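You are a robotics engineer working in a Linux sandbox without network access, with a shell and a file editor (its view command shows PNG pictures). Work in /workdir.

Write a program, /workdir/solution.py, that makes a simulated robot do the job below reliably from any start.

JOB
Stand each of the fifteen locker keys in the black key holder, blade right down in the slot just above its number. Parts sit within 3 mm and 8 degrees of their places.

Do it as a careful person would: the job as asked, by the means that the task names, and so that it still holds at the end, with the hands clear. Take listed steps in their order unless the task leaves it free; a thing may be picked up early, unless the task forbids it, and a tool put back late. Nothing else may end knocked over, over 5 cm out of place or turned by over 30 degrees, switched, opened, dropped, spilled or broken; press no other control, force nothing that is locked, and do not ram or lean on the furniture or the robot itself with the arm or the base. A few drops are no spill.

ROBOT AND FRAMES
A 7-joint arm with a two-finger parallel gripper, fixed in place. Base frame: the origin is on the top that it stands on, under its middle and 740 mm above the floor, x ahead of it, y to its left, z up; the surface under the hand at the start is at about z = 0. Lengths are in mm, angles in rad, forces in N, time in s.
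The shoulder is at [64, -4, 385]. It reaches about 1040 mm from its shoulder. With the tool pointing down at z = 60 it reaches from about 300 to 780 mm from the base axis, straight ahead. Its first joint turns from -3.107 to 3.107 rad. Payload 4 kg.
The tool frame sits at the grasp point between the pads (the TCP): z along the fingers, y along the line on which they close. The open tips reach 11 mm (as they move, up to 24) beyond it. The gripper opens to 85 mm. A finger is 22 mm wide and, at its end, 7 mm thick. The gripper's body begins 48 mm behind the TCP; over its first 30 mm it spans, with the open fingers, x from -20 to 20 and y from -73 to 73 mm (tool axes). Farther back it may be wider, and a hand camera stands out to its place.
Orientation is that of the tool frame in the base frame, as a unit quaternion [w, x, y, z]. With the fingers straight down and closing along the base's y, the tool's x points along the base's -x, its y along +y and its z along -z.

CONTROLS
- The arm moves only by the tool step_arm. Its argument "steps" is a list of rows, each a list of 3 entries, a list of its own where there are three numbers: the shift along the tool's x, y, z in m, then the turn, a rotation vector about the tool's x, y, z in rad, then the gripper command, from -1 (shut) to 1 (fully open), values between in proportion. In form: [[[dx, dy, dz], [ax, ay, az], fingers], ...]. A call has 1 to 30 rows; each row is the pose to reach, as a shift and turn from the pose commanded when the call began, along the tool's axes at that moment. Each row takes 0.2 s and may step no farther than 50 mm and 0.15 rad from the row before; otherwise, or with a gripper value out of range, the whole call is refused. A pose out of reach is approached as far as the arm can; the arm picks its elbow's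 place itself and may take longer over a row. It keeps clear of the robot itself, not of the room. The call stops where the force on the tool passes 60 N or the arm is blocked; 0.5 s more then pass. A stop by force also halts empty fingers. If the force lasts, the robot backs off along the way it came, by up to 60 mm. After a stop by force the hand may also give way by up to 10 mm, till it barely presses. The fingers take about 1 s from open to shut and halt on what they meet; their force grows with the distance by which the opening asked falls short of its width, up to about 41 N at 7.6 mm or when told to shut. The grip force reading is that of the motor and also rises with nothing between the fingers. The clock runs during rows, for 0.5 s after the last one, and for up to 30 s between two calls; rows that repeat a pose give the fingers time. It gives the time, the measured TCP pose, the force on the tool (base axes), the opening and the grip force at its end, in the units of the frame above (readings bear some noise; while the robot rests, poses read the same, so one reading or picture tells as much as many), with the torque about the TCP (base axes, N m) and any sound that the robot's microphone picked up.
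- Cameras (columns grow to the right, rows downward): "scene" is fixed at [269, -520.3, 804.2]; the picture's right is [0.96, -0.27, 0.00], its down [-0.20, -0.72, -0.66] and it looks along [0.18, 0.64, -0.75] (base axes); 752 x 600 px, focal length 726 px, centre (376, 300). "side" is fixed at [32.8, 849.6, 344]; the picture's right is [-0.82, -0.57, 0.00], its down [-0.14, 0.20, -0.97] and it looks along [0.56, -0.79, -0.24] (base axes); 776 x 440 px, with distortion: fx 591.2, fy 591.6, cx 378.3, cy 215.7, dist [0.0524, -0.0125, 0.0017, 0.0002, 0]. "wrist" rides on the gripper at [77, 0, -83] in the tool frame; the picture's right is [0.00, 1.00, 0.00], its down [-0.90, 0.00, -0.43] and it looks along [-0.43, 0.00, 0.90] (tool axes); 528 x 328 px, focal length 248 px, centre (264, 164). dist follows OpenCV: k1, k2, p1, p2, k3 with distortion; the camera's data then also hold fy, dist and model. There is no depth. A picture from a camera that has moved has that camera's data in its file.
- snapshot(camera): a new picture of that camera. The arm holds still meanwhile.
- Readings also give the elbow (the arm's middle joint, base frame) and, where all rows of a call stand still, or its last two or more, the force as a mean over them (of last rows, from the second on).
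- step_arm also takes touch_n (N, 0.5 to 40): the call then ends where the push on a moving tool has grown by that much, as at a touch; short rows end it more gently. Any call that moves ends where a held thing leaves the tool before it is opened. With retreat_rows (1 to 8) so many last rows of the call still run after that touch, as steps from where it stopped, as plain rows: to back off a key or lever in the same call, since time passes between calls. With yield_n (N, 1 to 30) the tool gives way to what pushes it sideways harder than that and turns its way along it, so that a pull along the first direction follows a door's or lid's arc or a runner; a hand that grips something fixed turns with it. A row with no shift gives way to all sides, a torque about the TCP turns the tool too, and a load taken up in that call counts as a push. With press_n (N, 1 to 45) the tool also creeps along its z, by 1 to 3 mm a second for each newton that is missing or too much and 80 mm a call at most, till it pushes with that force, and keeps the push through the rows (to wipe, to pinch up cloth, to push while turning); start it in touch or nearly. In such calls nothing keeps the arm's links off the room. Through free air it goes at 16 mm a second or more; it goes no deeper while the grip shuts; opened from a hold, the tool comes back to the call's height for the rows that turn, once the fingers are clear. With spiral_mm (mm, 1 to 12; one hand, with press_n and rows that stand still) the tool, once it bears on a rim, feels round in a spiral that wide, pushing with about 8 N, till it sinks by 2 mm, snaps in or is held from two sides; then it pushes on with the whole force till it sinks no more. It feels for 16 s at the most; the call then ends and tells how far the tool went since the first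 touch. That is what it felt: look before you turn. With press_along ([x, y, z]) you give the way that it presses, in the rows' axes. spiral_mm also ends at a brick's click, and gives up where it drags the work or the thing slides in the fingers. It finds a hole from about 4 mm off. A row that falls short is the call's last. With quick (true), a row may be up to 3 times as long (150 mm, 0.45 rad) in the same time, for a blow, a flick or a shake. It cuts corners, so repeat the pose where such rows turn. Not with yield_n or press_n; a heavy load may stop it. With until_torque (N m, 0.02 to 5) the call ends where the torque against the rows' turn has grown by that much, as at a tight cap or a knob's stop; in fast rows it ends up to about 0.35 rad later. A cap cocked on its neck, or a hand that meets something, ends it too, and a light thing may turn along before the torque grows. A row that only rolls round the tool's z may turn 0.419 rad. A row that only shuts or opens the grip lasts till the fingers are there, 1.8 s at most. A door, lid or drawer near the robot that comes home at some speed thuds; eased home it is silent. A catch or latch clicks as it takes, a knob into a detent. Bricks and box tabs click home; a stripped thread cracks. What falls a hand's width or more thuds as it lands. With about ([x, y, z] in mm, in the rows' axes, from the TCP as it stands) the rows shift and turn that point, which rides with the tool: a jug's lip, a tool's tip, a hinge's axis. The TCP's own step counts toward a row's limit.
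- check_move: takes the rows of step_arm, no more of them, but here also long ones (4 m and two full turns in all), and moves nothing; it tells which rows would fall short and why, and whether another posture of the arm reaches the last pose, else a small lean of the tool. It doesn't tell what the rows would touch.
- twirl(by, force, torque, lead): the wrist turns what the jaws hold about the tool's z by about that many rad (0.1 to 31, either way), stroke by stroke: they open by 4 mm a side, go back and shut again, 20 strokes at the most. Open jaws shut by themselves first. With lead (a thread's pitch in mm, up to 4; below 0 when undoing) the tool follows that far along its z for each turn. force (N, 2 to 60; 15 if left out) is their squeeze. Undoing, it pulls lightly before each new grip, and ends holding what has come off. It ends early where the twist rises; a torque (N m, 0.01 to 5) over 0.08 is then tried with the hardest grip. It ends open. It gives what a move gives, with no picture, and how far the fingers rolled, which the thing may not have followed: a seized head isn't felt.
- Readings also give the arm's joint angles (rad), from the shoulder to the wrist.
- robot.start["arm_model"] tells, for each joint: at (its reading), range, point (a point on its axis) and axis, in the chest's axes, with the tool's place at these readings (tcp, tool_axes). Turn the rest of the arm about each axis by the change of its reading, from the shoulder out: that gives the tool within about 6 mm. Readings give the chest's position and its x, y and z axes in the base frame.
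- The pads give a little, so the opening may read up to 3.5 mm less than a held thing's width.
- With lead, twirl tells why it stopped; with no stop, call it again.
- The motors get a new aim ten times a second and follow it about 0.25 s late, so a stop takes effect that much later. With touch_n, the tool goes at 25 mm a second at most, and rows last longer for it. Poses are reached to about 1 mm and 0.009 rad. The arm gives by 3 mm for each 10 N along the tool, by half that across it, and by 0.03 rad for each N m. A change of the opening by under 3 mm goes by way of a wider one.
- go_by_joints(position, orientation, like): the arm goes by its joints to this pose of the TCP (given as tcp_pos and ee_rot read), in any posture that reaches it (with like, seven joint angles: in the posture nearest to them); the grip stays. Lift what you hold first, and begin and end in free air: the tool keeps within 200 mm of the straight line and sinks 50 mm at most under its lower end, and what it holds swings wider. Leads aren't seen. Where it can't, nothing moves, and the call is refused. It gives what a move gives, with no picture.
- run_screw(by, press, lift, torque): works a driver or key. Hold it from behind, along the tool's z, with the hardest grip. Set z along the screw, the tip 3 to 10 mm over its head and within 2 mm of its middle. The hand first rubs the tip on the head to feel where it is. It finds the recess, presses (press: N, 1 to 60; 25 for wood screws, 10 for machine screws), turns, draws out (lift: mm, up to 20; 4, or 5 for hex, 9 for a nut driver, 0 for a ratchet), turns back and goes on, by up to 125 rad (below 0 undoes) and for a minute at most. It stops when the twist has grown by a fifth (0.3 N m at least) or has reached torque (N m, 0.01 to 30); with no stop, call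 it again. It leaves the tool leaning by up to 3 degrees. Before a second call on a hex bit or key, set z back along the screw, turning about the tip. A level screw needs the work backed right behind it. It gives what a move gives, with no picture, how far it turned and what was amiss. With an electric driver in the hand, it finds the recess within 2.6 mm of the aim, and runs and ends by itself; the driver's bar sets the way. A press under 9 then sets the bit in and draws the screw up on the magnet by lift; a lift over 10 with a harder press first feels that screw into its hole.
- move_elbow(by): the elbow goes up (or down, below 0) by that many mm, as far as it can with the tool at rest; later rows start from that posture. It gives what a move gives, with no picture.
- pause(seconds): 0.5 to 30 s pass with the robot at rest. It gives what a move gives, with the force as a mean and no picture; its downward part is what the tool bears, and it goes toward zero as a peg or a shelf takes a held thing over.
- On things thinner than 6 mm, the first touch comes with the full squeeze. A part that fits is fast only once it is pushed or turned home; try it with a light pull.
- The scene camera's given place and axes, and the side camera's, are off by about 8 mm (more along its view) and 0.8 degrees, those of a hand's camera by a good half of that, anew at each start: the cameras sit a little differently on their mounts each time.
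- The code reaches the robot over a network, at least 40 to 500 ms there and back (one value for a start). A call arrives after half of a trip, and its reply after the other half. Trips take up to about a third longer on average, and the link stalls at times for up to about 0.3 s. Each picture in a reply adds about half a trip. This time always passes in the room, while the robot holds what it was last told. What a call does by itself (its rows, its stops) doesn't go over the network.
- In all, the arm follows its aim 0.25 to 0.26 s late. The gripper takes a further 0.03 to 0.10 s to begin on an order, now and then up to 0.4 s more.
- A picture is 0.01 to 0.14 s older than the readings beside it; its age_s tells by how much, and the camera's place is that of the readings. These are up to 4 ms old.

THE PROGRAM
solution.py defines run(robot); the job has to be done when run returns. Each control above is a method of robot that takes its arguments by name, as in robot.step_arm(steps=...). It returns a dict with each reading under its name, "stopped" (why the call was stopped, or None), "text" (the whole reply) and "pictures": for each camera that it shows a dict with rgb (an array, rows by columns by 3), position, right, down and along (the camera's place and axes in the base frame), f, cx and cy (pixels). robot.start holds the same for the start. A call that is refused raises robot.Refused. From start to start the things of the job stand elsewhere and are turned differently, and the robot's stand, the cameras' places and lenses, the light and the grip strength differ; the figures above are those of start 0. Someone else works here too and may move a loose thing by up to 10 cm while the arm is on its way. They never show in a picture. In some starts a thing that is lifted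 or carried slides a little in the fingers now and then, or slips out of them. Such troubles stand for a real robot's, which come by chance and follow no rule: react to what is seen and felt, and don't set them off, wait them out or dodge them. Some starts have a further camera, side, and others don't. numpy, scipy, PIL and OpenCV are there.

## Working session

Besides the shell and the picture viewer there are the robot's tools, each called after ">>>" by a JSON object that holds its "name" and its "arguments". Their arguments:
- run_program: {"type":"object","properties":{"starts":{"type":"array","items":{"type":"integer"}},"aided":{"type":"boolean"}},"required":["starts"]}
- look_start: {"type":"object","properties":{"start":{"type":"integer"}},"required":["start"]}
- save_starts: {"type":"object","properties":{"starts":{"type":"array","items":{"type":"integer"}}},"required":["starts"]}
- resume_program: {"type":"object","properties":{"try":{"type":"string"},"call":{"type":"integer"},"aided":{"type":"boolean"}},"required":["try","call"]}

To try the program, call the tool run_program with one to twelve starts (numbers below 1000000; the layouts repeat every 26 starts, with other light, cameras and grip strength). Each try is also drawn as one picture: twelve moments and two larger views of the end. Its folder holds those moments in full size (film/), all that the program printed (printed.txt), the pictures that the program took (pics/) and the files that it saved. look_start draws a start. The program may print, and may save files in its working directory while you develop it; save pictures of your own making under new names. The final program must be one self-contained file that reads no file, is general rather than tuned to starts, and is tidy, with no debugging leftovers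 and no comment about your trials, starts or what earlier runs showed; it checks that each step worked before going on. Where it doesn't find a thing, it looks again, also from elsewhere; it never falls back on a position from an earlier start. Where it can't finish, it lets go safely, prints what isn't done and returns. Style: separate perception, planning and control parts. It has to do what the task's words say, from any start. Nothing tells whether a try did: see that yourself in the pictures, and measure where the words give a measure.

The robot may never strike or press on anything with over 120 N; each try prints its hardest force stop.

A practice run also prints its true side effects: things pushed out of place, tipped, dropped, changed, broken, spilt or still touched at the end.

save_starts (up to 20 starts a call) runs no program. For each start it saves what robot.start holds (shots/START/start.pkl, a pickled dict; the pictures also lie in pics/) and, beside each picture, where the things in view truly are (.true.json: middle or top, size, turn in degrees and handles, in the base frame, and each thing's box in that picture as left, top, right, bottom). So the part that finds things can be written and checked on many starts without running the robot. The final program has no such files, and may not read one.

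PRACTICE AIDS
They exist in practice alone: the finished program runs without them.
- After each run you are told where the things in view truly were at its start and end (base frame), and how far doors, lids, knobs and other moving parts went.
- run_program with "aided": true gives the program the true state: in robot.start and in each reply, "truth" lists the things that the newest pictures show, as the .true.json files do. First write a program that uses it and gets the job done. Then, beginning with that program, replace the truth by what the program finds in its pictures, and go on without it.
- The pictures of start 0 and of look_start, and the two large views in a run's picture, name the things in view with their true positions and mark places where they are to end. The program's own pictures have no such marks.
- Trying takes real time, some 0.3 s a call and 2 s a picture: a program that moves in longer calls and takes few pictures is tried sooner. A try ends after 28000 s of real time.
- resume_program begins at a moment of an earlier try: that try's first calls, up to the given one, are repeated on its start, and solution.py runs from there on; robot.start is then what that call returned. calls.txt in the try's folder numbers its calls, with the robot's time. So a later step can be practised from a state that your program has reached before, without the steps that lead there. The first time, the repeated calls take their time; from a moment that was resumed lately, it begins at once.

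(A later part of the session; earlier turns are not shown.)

>>> {"name": "run_program", "arguments": {"starts": [66,67,68,69,70,71,72,73,74,75,76,77], "aided": false}}

```text
start 66: the program ran to its end; ended at 847 s after 464 calls; force stops 0; side effects: none; picture: runs/023_start66/film.png
truly, at the start (base frame, mm): locker one key middle [363.0, 40.0, 6.0], turned -159.0 degrees; locker two key middle [566.0, 391.0, 6.0], turned -104.0 degrees; locker three key middle [489.0, 319.0, 6.0], turned -121.0 degrees; locker four key middle [643.0, 276.0, 6.0], turned 142.0 degrees; locker five key middle [406.0, -52.0, 6.0], turned -146.0 degrees; locker six key middle [482.0, -136.0, 6.0], turned -115.0 degrees; locker seven key middle [814.0, 331.0, 6.0], turned -157.0 degrees; locker eight key middle [346.0, -159.0, 6.0], turned -113.0 degrees; locker nine key middle [751.0, 57.0, 6.0], turned -135.0 degrees; locker ten key middle [367.0, -103.0, 6.0], turned -139.0 degrees; locker eleven key middle [400.0, 115.0, 6.0], turned -45.0 degrees; locker twelve key middle [782.0, 255.0, 6.0], turned -131.0 degrees; locker thirteen key middle [290.0, -67.0, 6.0], turned -99.0 degrees; locker fourteen key middle [541.0, 263.0, 6.0], turned 166.0 degrees; locker fifteen key middle [735.0, 171.0, 6.0], turned -153.0 degrees; cable guard middle [280.0, -266.0, 20.0], turned -135.0 degrees
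truly, at the end (base frame, mm): locker one key middle [690.0, 122.0, 35.0], turned -135.0 degrees; locker two key middle [653.0, 85.0, 35.0], turned -135.0 degrees; locker three key middle [616.0, 48.0, 35.0], turned -135.0 degrees; locker four key middle [579.0, 11.0, 35.0], turned -135.0 degrees; locker five key middle [542.0, -25.0, 35.0], turned -135.0 degrees; locker six key middle [650.0, 162.0, 35.0], turned -135.0 degrees; locker seven key middle [614.0, 125.0, 35.0], turned -135.0 degrees; locker eight key middle [577.0, 88.0, 35.0], turned -135.0 degrees; locker nine key middle [539.0, 51.0, 35.0], turned -135.0 degrees; locker ten key middle [503.0, 15.0, 35.0], turned -135.0 degrees; locker eleven key middle [610.0, 201.0, 35.0], turned -135.0 degrees; locker twelve key middle [574.0, 164.0, 35.0], turned -135.0 degrees; locker thirteen key middle [537.0, 127.0, 35.0], turned -135.0 degrees; locker fourteen key middle [500.0, 91.0, 35.0], turned -135.0 degrees; locker fifteen key middle [463.0, 54.0, 35.0], turned -135.0 degrees; brass bush middle [181.0, -110.0, 14.0], turned -135.0 degrees
All keys stand in their slots.

start 67: the program ran to its end; ended at 880 s after 557 calls; force stops 0; side effects: none; picture: runs/023_start67/film.png
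truly, at the start (base frame, mm): locker one key middle [353.0, 84.0, 6.0], turned -132.0 degrees; locker two key middle [631.0, 492.0, 6.0], turned -97.0 degrees; locker three key middle [473.0, 392.0, 6.0], turned -114.0 degrees; locker four key middle [408.0, 305.0, 6.0], turned 171.0 degrees; locker five key middle [412.0, 18.0, 6.0], turned -132.0 degrees; locker six key middle [561.0, -103.0, 6.0], turned -180.0 degrees; locker seven key middle [847.0, 355.0, 6.0], turned -93.0 degrees; locker eight key middle [369.0, -104.0, 6.0], turned -139.0 degrees; locker nine key middle [780.0, 90.0, 6.0], turned -106.0 degrees; locker ten key middle [439.0, -62.0, 6.0], turned -148.0 degrees; locker eleven key middle [386.0, 204.0, 6.0], turned -36.0 degrees; locker twelve key middle [776.0, 234.0, 6.0], turned -148.0 degrees; locker thirteen key middle [287.0, 126.0, 6.0], turned -102.0 degrees; locker fourteen key middle [526.0, 329.0, 6.0], turned 151.0 degrees; locker fifteen key middle [714.0, 300.0, 6.0], turned -172.0 degrees
truly, at the end (base frame, mm): locker one key middle [690.0, 193.0, 35.0], turned -135.0 degrees; locker two key middle [653.0, 157.0, 35.0], turned -135.0 degrees; locker three key middle [616.0, 120.0, 35.0], turned -135.0 degrees; locker four key middle [580.0, 83.0, 35.0], turned -135.0 degrees; locker five key middle [543.0, 46.0, 35.0], turned -134.0 degrees; locker six key middle [650.0, 233.0, 35.0], turned -135.0 degrees; locker seven key middle [613.0, 196.0, 35.0], turned -135.0 degrees; locker eight key middle [577.0, 159.0, 35.0], turned -135.0 degrees; locker nine key middle [540.0, 122.0, 35.0], turned -135.0 degrees; locker ten key middle [503.0, 85.0, 35.0], turned -135.0 degrees; locker eleven key middle [610.0, 273.0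, 35.0], turned -135.0 degrees; locker twelve key middle [573.0, 235.0, 35.0], turned -135.0 degrees; locker thirteen key middle [537.0, 199.0, 35.0], turned -135.0 degrees; locker fourteen key middle [500.0, 162.0, 35.0], turned -134.0 degrees; locker fifteen key middle [463.0, 125.0, 35.0], turned -135.0 degrees
Key 9: the key does not go into its slot
All keys stand in their slots.

start 68: the program ran to its end; ended at 877 s after 483 calls; force stops 0; side effects: none; picture: runs/023_start68/film.png
truly, at the start (base frame, mm): locker one key middle [326.0, 73.0, 6.0], turned -144.0 degrees; locker two key middle [626.0, 433.0, 6.0], turned -93.0 degrees; locker three key middle [665.0, 309.0, 6.0], turned -116.0 degrees; locker four key middle [493.0, 273.0, 6.0], turned 117.0 degrees; locker five key middle [408.0, -35.0, 6.0], turned -135.0 degrees; locker six key middle [475.0, -75.0, 6.0], turned -128.0 degrees; locker seven key middle [804.0, 104.0, 6.0], turned -146.0 degrees; locker eight key middle [494.0, -219.0, 6.0], turned -162.0 degrees; locker nine key middle [746.0, 51.0, 6.0], turned -119.0 degrees; locker ten key middle [438.0, -124.0, 6.0], turned -102.0 degrees; locker eleven key middle [414.0, 208.0, 6.0], turned -49.0 degrees; locker twelve key middle [817.0, 203.0, 6.0], turned -149.0 degrees; locker thirteen key middle [288.0, -100.0, 6.0], turned -159.0 degrees; locker fourteen key middle [467.0, 174.0, 6.0], turned 151.0 degrees; locker fifteen key middle [735.0, 256.0, 6.0], turned -99.0 degrees; brass bush middle [181.0, -110.0, 14.0], turned -135.0 degrees
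truly, at the end (base frame, mm): locker one key middle [690.0, 122.0, 35.0], turned -135.0 degrees; locker two key middle [653.0, 86.0, 35.0], turned -135.0 degrees; locker three key middle [616.0, 49.0, 35.0], turned -135.0 degrees; locker four key middle [580.0, 12.0, 35.0], turned -135.0 degrees; locker five key middle [543.0, -25.0, 35.0], turned -135.0 degrees; locker six key middle [650.0, 162.0, 35.0], turned -135.0 degrees; locker seven key middle [613.0, 125.0, 35.0], turned -135.0 degrees; locker eight key middle [577.0, 88.0, 35.0], turned -135.0 degrees; locker nine key middle [540.0, 51.0, 35.0], turned -135.0 degrees; locker ten key middle [503.0, 15.0, 35.0], turned -135.0 degrees; locker eleven key middle [611.0, 202.0, 35.0], turned -135.0 degrees; locker twelve key middle [574.0, 165.0, 35.0], turned -135.0 degrees; locker thirteen key middle [537.0, 128.0, 35.0], turned -135.0 degrees; locker fourteen key middle [500.0, 91.0, 35.0], turned -135.0 degrees; locker fifteen key middle [464.0, 55.0, 35.0], turned -135.0 degrees; brass bush middle [181.0, -110.0, 14.0], turned -135.0 degrees
All keys stand in their slots.

start 69: the program ran to its end; ended at 771 s after 468 calls; force stops 0; side effects: none; picture: runs/023_start69/film.png
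truly, at the start (base frame, mm): locker one key middle [373.0, 108.0, 6.0], turned -149.0 degrees; locker two key middle [560.0, 398.0, 6.0], turned -147.0 degrees; locker three key middle [643.0, 369.0, 6.0], turned -126.0 degrees; locker four key middle [468.0, 297.0, 6.0], turned 116.0 degrees; locker five key middle [417.0, 40.0, 6.0], turned -133.0 degrees; locker six key middle [458.0, -41.0, 6.0], turned -150.0 degrees; locker seven key middle [831.0, 119.0, 6.0], turned -96.0 degrees; locker eight key middle [490.0, -119.0, 6.0], turned -124.0 degrees; locker nine key middle [786.0, 189.0, 6.0], turned -143.0 degrees; locker ten key middle [403.0, -93.0, 6.0], turned -130.0 degrees; locker eleven key middle [405.0, 221.0, 6.0], turned -63.0 degrees; locker twelve key middle [811.0, 363.0, 6.0], turned -114.0 degrees; locker thirteen key middle [288.0, 6.0, 6.0], turned -109.0 degrees; locker fourteen key middle [474.0, 190.0, 6.0], turned 141.0 degrees; locker fifteen key middle [829.0, 240.0, 6.0], turned -165.0 degrees; cable guard middle [315.0, -231.0, 20.0], turned -135.0 degrees
truly, at the end (base frame, mm): locker one key middle [725.0, 157.0, 35.0], turned -135.0 degrees; locker two key middle [688.0, 121.0, 35.0], turned -135.0 degrees; locker three key middle [651.0, 84.0, 35.0], turned -135.0 degrees; locker four key middle [614.0, 47.0, 35.0], turned -136.0 degrees; locker five key middle [578.0, 10.0, 35.0], turned -135.0 degrees; locker six key middle [686.0, 197.0, 35.0], turned -135.0 degrees; locker seven key middle [648.0, 160.0, 35.0], turned -135.0 degrees; locker eight key middle [612.0, 124.0, 35.0], turned -135.0 degrees; locker nine key middle [575.0, 87.0, 35.0], turned -135.0 degrees; locker ten key middle [538.0, 50.0, 35.0],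 turned -135.0 degrees; locker eleven key middle [646.0, 237.0, 35.0], turned -136.0 degrees; locker twelve key middle [609.0, 201.0, 35.0], turned -136.0 degrees; locker thirteen key middle [572.0, 163.0, 35.0], turned -135.0 degrees; locker fourteen key middle [535.0, 127.0, 35.0], turned -135.0 degrees; locker fifteen key middle [499.0, 90.0, 35.0], turned -135.0 degrees
All keys stand in their slots.

start 70: the program ran to its end; ended at 911 s after 469 calls; force stops 0; side effects: none; picture: runs/023_start70/film.png
truly, at the start (base frame, mm): locker one key middle [124.0, -275.0, 6.0], turned 135.0 degrees; locker two key middle [447.0, -654.0, 6.0], turned 147.0 degrees; locker three key middle [386.0, -531.0, 6.0], turned 120.0 degrees; locker four key middle [331.0, -474.0, 6.0], turned 21.0 degrees; locker five key middle [-23.0, -367.0, 6.0], turned 121.0 degrees; locker six key middle [-84.0, -432.0, 6.0], turned 113.0 degrees; locker seven key middle [284.0, -790.0, 6.0], turned 140.0 degrees; locker eight key middle [-155.0, -358.0, 6.0], turned 138.0 degrees; locker nine key middle [224.0, -740.0, 6.0], turned 139.0 degrees; locker ten key middle [64.0, -321.0, 6.0], turned 171.0 degrees; locker eleven key middle [169.0, -336.0, 6.0], turned -155.0 degrees; locker twelve key middle [387.0, -699.0, 6.0], turned 135.0 degrees; locker thirteen key middle [49.0, -237.0, 6.0], turned 149.0 degrees; locker fourteen key middle [264.0, -408.0, 6.0], turned 46.0 degrees; locker fifteen key middle [277.0, -691.0, 6.0], turned 129.0 degrees; cable guard middle [-230.0, -245.0, 20.0], turned 135.0 degrees
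truly, at the end (base frame, mm): locker one key middle [158.0, -655.0, 35.0], turned 135.0 degrees; locker two key middle [122.0, -617.0, 35.0], turned 135.0 degrees; locker three key middle [84.0, -581.0, 35.0], turned 135.0 degrees; locker four key middle [47.0, -544.0, 35.0], turned 135.0 degrees; locker five key middle [11.0, -507.0, 35.0], turned 135.0 degrees; locker six key middle [198.0, -615.0, 35.0], turned 135.0 degrees; locker seven key middle [161.0, -578.0, 35.0], turned 135.0 degrees; locker eight key middle [124.0, -541.0, 35.0], turned 135.0 degrees; locker nine key middle [87.0, -504.0, 35.0], turned 135.0 degrees; locker ten key middle [50.0, -467.0, 35.0], turned 135.0 degrees; locker eleven key middle [237.0, -575.0, 35.0], turned 135.0 degrees; locker twelve key middle [201.0, -538.0, 35.0], turned 135.0 degrees; locker thirteen key middle [163.0, -501.0, 35.0], turned 135.0 degrees; locker fourteen key middle [127.0, -465.0, 35.0], turned 135.0 degrees; locker fifteen key middle [90.0, -427.0, 35.0], turned 135.0 degrees
All keys stand in their slots.

start 71: the program ran to its end; ended at 875 s after 518 calls; force stops 0; side effects: none; picture: runs/023_start71/film.png
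truly, at the start (base frame, mm): locker one key middle [280.0, -142.0, 6.0], turned -136.0 degrees; locker two key middle [748.0, -138.0, 6.0], turned -166.0 degrees; locker three key middle [668.0, -95.0, 6.0], turned 148.0 degrees; locker four key middle [493.0, -85.0, 6.0], turned 90.0 degrees; locker five key middle [265.0, -271.0, 6.0], turned -177.0 degrees; locker six key middle [373.0, -465.0, 6.0], turned 149.0 degrees; locker seven key middle [732.0, -485.0, 6.0], turned -176.0 degrees; locker eight key middle [204.0, -454.0, 6.0], turned -161.0 degrees; locker nine key middle [642.0, -499.0, 6.0], turned -167.0 degrees; locker ten key middle [219.0, -261.0, 6.0], turned 178.0 degrees; locker eleven key middle [384.0, -104.0, 6.0], turned -106.0 degrees; locker twelve key middle [748.0, -332.0, 6.0], turned -148.0 degrees; locker thirteen key middle [152.0, -217.0, 6.0], turned 165.0 degrees; locker fourteen key middle [545.0, -139.0, 6.0], turned 76.0 degrees; locker fifteen key middle [664.0, -231.0, 6.0], turned -171.0 degrees
truly, at the end (base frame, mm): locker one key middle [574.0, -351.0, 35.0], turned -180.0 degrees; locker two key middle [522.0, -351.0, 35.0], turned 180.0 degrees; locker three key middle [470.0, -351.0, 35.0], turned -180.0 degrees; locker four key middle [418.0, -351.0, 35.0], turned 180.0 degrees; locker five key middle [366.0, -351.0, 35.0], turned 180.0 degrees; locker six key middle [574.0, -295.0, 35.0], turned 180.0 degrees; locker seven key middle [522.0, -295.0, 35.0], turned -180.0 degrees; locker eight key middle [470.0, -295.0, 35.0], turned 180.0 degrees; locker nine key middle [418.0, -295.0, 35.0], turned -180.0 degrees; locker ten key middle [366.0, -295.0, 35.0], turned 179.0 degrees; locker eleven key middle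 [574.0, -239.0, 35.0], turned -180.0 degrees; locker twelve key middle [522.0, -239.0, 35.0], turned 180.0 degrees; locker thirteen key middle [470.0, -239.0, 35.0], turned 180.0 degrees; locker fourteen key middle [418.0, -239.0, 35.0], turned 180.0 degrees; locker fifteen key middle [366.0, -239.0, 35.0], turned 180.0 degrees
All keys stand in their slots.

start 72: the program ran to its end; ended at 788 s after 476 calls; force stops 0; side effects: none; picture: runs/023_start72/film.png
truly, at the start (base frame, mm): locker one key middle [100.0, 322.0, 6.0], turned -99.0 degrees; locker two key middle [65.0, 726.0, 6.0], turned -102.0 degrees; locker three key middle [55.0, 603.0, 6.0], turned -116.0 degrees; locker four key middle [136.0, 643.0, 6.0], turned 166.0 degrees; locker five key middle [265.0, 323.0, 6.0], turned -117.0 degrees; locker six key middle [384.0, 337.0, 6.0], turned -117.0 degrees; locker seven key middle [444.0, 802.0, 6.0], turned -59.0 degrees; locker eight key middle [489.0, 258.0, 6.0], turned -102.0 degrees; locker nine key middle [352.0, 791.0, 6.0], turned -85.0 degrees; locker ten key middle [342.0, 260.0, 6.0], turned -110.0 degrees; locker eleven key middle [194.0, 330.0, 6.0], turned 3.0 degrees; locker twelve key middle [214.0, 802.0, 6.0], turned -87.0 degrees; locker thirteen key middle [86.0, 266.0, 6.0], turned -81.0 degrees; locker fourteen key middle [140.0, 565.0, 6.0], turned -141.0 degrees; locker fifteen key middle [380.0, 717.0, 6.0], turned -58.0 degrees; brass bush middle [156.0, 100.0, 14.0], turned -90.0 degrees
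truly, at the end (base frame, mm): locker one key middle [350.0, 624.0, 35.0], turned -90.0 degrees; locker two key middle [351.0, 573.0, 35.0], turned -90.0 degrees; locker three key middle [351.0, 521.0, 35.0], turned -90.0 degrees; locker four key middle [351.0, 468.0, 35.0], turned -90.0 degrees; locker five key middle [351.0, 417.0, 35.0], turned -90.0 degrees; locker six key middle [294.0, 625.0, 35.0], turned -90.0 degrees; locker seven key middle [295.0, 572.0, 35.0], turned -90.0 degrees; locker eight key middle [295.0, 521.0, 35.0], turned -90.0 degrees; locker nine key middle [295.0, 468.0, 35.0], turned -90.0 degrees; locker ten key middle [295.0, 417.0, 35.0], turned -90.0 degrees; locker eleven key middle [239.0, 624.0, 35.0], turned -90.0 degrees; locker twelve key middle [238.0, 573.0, 35.0], turned -90.0 degrees; locker thirteen key middle [239.0, 521.0, 35.0], turned -91.0 degrees; locker fourteen key middle [239.0, 469.0, 35.0], turned -90.0 degrees; locker fifteen key middle [239.0, 416.0, 35.0], turned -90.0 degrees; pulley wheel middle [246.0, 60.0, 10.0], turned -90.0 degrees
All keys stand in their slots.

start 73: the program ran to its end; ended at 810 s after 476 calls; force stops 0; side effects: none; picture: runs/023_start73/film.png
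truly, at the start (base frame, mm): locker one key middle [285.0, -14.0, 6.0], turned -128.0 degrees; locker two key middle [565.0, 336.0, 6.0], turned -133.0 degrees; locker three key middle [600.0, 260.0, 6.0], turned -124.0 degrees; locker four key middle [477.0, 223.0, 6.0], turned 140.0 degrees; locker five key middle [350.0, -63.0, 6.0], turned -147.0 degrees; locker six key middle [423.0, -124.0, 6.0], turned -138.0 degrees; locker seven key middle [740.0, 87.0, 6.0], turned -134.0 degrees; locker eight key middle [501.0, -164.0, 6.0], turned -166.0 degrees; locker nine key middle [719.0, 26.0, 6.0], turned -122.0 degrees; locker ten key middle [374.0, -154.0, 6.0], turned -140.0 degrees; locker eleven key middle [378.0, 107.0, 6.0], turned -53.0 degrees; locker twelve key middle [696.0, 311.0, 6.0], turned -138.0 degrees; locker thirteen key middle [298.0, -172.0, 6.0], turned -122.0 degrees; locker fourteen key middle [427.0, 171.0, 6.0], turned 139.0 degrees; locker fifteen key middle [683.0, 167.0, 6.0], turned -161.0 degrees
truly, at the end (base frame, mm): locker one key middle [654.0, 87.0, 35.0], turned -135.0 degrees; locker two key middle [618.0, 51.0, 35.0], turned -135.0 degrees; locker three key middle [581.0, 13.0, 35.0], turned -135.0 degrees; locker four key middle [544.0, -23.0, 35.0], turned -135.0 degrees; locker five key middle [508.0, -60.0, 35.0], turned -135.0 degrees; locker six key middle [615.0, 127.0, 35.0], turned -135.0 degrees; locker seven key middle [578.0, 90.0, 35.0], turned -135.0 degrees; locker eight key middle [541.0, 53.0, 35.0], turned -135.0 degrees; locker nine key middle [505.0, 16.0, 35.0], turned -135.0 degrees; locker ten key middle [468.0, -20.0, 35.0], turned -135.0 degrees; locker eleven key middle [575.0, 167.0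, 35.0], turned -135.0 degrees; locker twelve key middle [538.0, 130.0, 35.0], turned -135.0 degrees; locker thirteen key middle [502.0, 93.0, 35.0], turned -135.0 degrees; locker fourteen key middle [465.0, 56.0, 35.0], turned -135.0 degrees; locker fifteen key middle [428.0, 19.0, 35.0], turned -134.0 degrees; brass bush middle [146.0, -146.0, 14.0], turned -135.0 degrees
All keys stand in their slots.

start 74: the program ran to its end; ended at 887 s after 477 calls; force stops 0; side effects: none; picture: runs/023_start74/film.png
truly, at the start (base frame, mm): locker one key middle [372.0, 107.0, 6.0], turned -129.0 degrees; locker two key middle [584.0, 473.0, 6.0], turned -114.0 degrees; locker three key middle [504.0, 392.0, 6.0], turned -100.0 degrees; locker four key middle [621.0, 377.0, 6.0], turned 102.0 degrees; locker five key middle [397.0, 25.0, 6.0], turned -147.0 degrees; locker six key middle [511.0, -35.0, 6.0], turned -122.0 degrees; locker seven key middle [831.0, 200.0, 6.0], turned -101.0 degrees; locker eight key middle [453.0, -102.0, 6.0], turned -168.0 degrees; locker nine key middle [784.0, 111.0, 6.0], turned -105.0 degrees; locker ten key middle [370.0, -70.0, 6.0], turned -150.0 degrees; locker eleven key middle [368.0, 209.0, 6.0], turned -57.0 degrees; locker twelve key middle [753.0, 416.0, 6.0], turned -114.0 degrees; locker thirteen key middle [252.0, 152.0, 6.0], turned -142.0 degrees; locker fourteen key middle [480.0, 278.0, 6.0], turned 133.0 degrees; locker fifteen key middle [763.0, 316.0, 6.0], turned -121.0 degrees; cable guard middle [280.0, -195.0, 20.0], turned -135.0 degrees
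truly, at the end (base frame, mm): locker one key middle [690.0, 193.0, 35.0], turned -135.0 degrees; locker two key middle [653.0, 156.0, 35.0], turned -135.0 degrees; locker three key middle [616.0, 119.0, 35.0], turned -136.0 degrees; locker four key middle [580.0, 83.0, 35.0], turned -135.0 degrees; locker five key middle [543.0, 46.0, 35.0], turned -135.0 degrees; locker six key middle [650.0, 233.0, 35.0], turned -136.0 degrees; locker seven key middle [614.0, 196.0, 35.0], turned -135.0 degrees; locker eight key middle [577.0, 159.0, 35.0], turned -135.0 degrees; locker nine key middle [540.0, 122.0, 35.0], turned -135.0 degrees; locker ten key middle [503.0, 86.0, 35.0], turned -136.0 degrees; locker eleven key middle [611.0, 272.0, 35.0], turned -135.0 degrees; locker twelve key middle [574.0, 236.0, 35.0], turned -135.0 degrees; locker thirteen key middle [537.0, 199.0, 35.0], turned -135.0 degrees; locker fourteen key middle [500.0, 162.0, 35.0], turned -135.0 degrees; locker fifteen key middle [464.0, 125.0, 35.0], turned -135.0 degrees; brass bush middle [181.0, -40.0, 14.0], turned -135.0 degrees
Key 8: the fingers did not close on the key
All keys stand in their slots.

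start 75: the program ran to its end; ended at 767 s after 464 calls; force stops 0; side effects: none; picture: runs/023_start75/film.png
truly, at the start (base frame, mm): locker one key middle [313.0, 196.0, 6.0], turned -91.0 degrees; locker two key middle [610.0, 462.0, 6.0], turned -132.0 degrees; locker three key middle [623.0, 373.0, 6.0], turned -147.0 degrees; locker four key middle [469.0, 350.0, 6.0], turned 148.0 degrees; locker five key middle [364.0, 84.0, 6.0], turned -111.0 degrees; locker six key middle [513.0, -84.0, 6.0], turned -136.0 degrees; locker seven key middle [860.0, 233.0, 6.0], turned -150.0 degrees; locker eight key middle [457.0, -112.0, 6.0], turned -164.0 degrees; locker nine key middle [757.0, 255.0, 6.0], turned -94.0 degrees; locker ten key middle [472.0, -10.0, 6.0], turned -156.0 degrees; locker eleven key middle [404.0, 183.0, 6.0], turned -47.0 degrees; locker twelve key middle [789.0, 408.0, 6.0], turned -121.0 degrees; locker thirteen key middle [302.0, -30.0, 6.0], turned -125.0 degrees; locker fourteen key middle [525.0, 311.0, 6.0], turned 145.0 degrees; locker fifteen key middle [710.0, 360.0, 6.0], turned -126.0 degrees
truly, at the end (base frame, mm): locker one key middle [690.0, 193.0, 35.0], turned -135.0 degrees; locker two key middle [653.0, 157.0, 35.0], turned -135.0 degrees; locker three key middle [617.0, 119.0, 35.0], turned -135.0 degrees; locker four key middle [579.0, 82.0, 35.0], turned -135.0 degrees; locker five key middle [542.0, 45.0, 35.0], turned -136.0 degrees; locker six key middle [651.0, 232.0, 35.0], turned -135.0 degrees; locker seven key middle [614.0, 196.0, 35.0], turned -136.0 degrees; locker eight key middle [577.0, 159.0, 35.0], turned -135.0 degrees; locker nine key middle [540.0, 122.0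, 35.0], turned -135.0 degrees; locker ten key middle [503.0, 85.0, 35.0], turned -135.0 degrees; locker eleven key middle [611.0, 272.0, 35.0], turned -135.0 degrees; locker twelve key middle [574.0, 235.0, 35.0], turned -135.0 degrees; locker thirteen key middle [537.0, 198.0, 35.0], turned -135.0 degrees; locker fourteen key middle [500.0, 162.0, 35.0], turned -135.0 degrees; locker fifteen key middle [464.0, 125.0, 35.0], turned -135.0 degrees; brass bush middle [181.0, -40.0, 14.0], turned -135.0 degrees
All keys stand in their slots.

start 76: the program ran to its end; ended at 881 s after 532 calls; force stops 0; side effects: none; picture: runs/023_start76/film.png
truly, at the start (base frame, mm): locker one key middle [331.0, 55.0, 6.0], turned -97.0 degrees; locker two key middle [606.0, 439.0, 6.0], turned -159.0 degrees; locker three key middle [629.0, 294.0, 6.0], turned -114.0 degrees; locker four key middle [512.0, 306.0, 6.0], turned 129.0 degrees; locker five key middle [389.0, -2.0, 6.0], turned -124.0 degrees; locker six key middle [562.0, -114.0, 6.0], turned -137.0 degrees; locker seven key middle [841.0, 217.0, 6.0], turned -95.0 degrees; locker eight key middle [520.0, -141.0, 6.0], turned -128.0 degrees; locker nine key middle [748.0, 172.0, 6.0], turned -147.0 degrees; locker ten key middle [469.0, -73.0, 6.0], turned -121.0 degrees; locker eleven key middle [398.0, 217.0, 6.0], turned -39.0 degrees; locker twelve key middle [688.0, 363.0, 6.0], turned -136.0 degrees; locker thirteen key middle [282.0, -13.0, 6.0], turned -96.0 degrees; locker fourteen key middle [488.0, 226.0, 6.0], turned 121.0 degrees; locker fifteen key middle [698.0, 247.0, 6.0], turned -147.0 degrees; cable guard middle [280.0, -266.0, 20.0], turned -135.0 degrees
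truly, at the end (base frame, mm): locker one key middle [689.0, 123.0, 35.0], turned -135.0 degrees; locker two key middle [653.0, 86.0, 35.0], turned -135.0 degrees; locker three key middle [616.0, 49.0, 35.0], turned -135.0 degrees; locker four key middle [580.0, 12.0, 35.0], turned -135.0 degrees; locker five key middle [543.0, -25.0, 35.0], turned -135.0 degrees; locker six key middle [650.0, 162.0, 35.0], turned -135.0 degrees; locker seven key middle [613.0, 126.0, 35.0], turned -135.0 degrees; locker eight key middle [577.0, 89.0, 35.0], turned -135.0 degrees; locker nine key middle [540.0, 52.0, 35.0], turned -135.0 degrees; locker ten key middle [503.0, 15.0, 35.0], turned -135.0 degrees; locker eleven key middle [610.0, 202.0, 35.0], turned -135.0 degrees; locker twelve key middle [573.0, 165.0, 35.0], turned -135.0 degrees; locker thirteen key middle [537.0, 128.0, 35.0], turned -135.0 degrees; locker fourteen key middle [500.0, 91.0, 35.0], turned -135.0 degrees; locker fifteen key middle [464.0, 55.0, 35.0], turned -135.0 degrees
Key 8: the key slipped out of the fingers
All keys stand in their slots.

start 77: the program ran to its end; ended at 863 s after 490 calls; force stops 0; side effects: none; picture: runs/023_start77/film.png
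truly, at the start (base frame, mm): locker one key middle [299.0, 76.0, 6.0], turned -114.0 degrees; locker two key middle [702.0, 361.0, 6.0], turned -145.0 degrees; locker three key middle [638.0, 287.0, 6.0], turned -122.0 degrees; locker four key middle [422.0, 235.0, 6.0], turned 106.0 degrees; locker five key middle [363.0, 22.0, 6.0], turned -148.0 degrees; locker six key middle [456.0, -50.0, 6.0], turned -131.0 degrees; locker seven key middle [858.0, 267.0, 6.0], turned -99.0 degrees; locker eight key middle [490.0, -121.0, 6.0], turned -143.0 degrees; locker nine key middle [779.0, 176.0, 6.0], turned -148.0 degrees; locker ten key middle [374.0, -73.0, 6.0], turned -105.0 degrees; locker eleven key middle [384.0, 161.0, 6.0], turned -48.0 degrees; locker twelve key middle [784.0, 317.0, 6.0], turned -118.0 degrees; locker thirteen key middle [343.0, -155.0, 6.0], turned -110.0 degrees; locker fourteen key middle [484.0, 209.0, 6.0], turned 148.0 degrees; locker fifteen key middle [724.0, 255.0, 6.0], turned -135.0 degrees; cable guard middle [280.0, -266.0, 20.0], turned -135.0 degrees
truly, at the end (base frame, mm): locker one key middle [689.0, 122.0, 35.0], turned -135.0 degrees; locker two key middle [653.0, 86.0, 35.0], turned -135.0 degrees; locker three key middle [617.0, 49.0, 35.0], turned -135.0 degrees; locker four key middle [579.0, 12.0, 35.0], turned -135.0 degrees; locker five key middle [542.0, -25.0, 35.0], turned -135.0 degrees; locker six key middle [651.0, 162.0, 35.0], turned -135.0 degrees; locker seven key middle [614.0, 125.0, 35.0], turned -135.0 degrees; locker eight key middle [576.0, 89.0, 35.0], turned -135.0 degrees; locker nine key middle [540.0, 52.0, 35.0], turned -136.0 degrees; locker ten key middle [503.0, 14.0, 35.0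], turned -135.0 degrees; locker eleven key middle [611.0, 202.0, 35.0], turned -135.0 degrees; locker twelve key middle [574.0, 165.0, 35.0], turned -135.0 degrees; locker thirteen key middle [537.0, 128.0, 35.0], turned -135.0 degrees; locker fourteen key middle [500.0, 91.0, 35.0], turned -135.0 degrees; locker fifteen key middle [463.0, 55.0, 35.0], turned -135.0 degrees; brass bush middle [181.0, -110.0, 14.0], turned -135.0 degrees
All keys stand in their slots.
```

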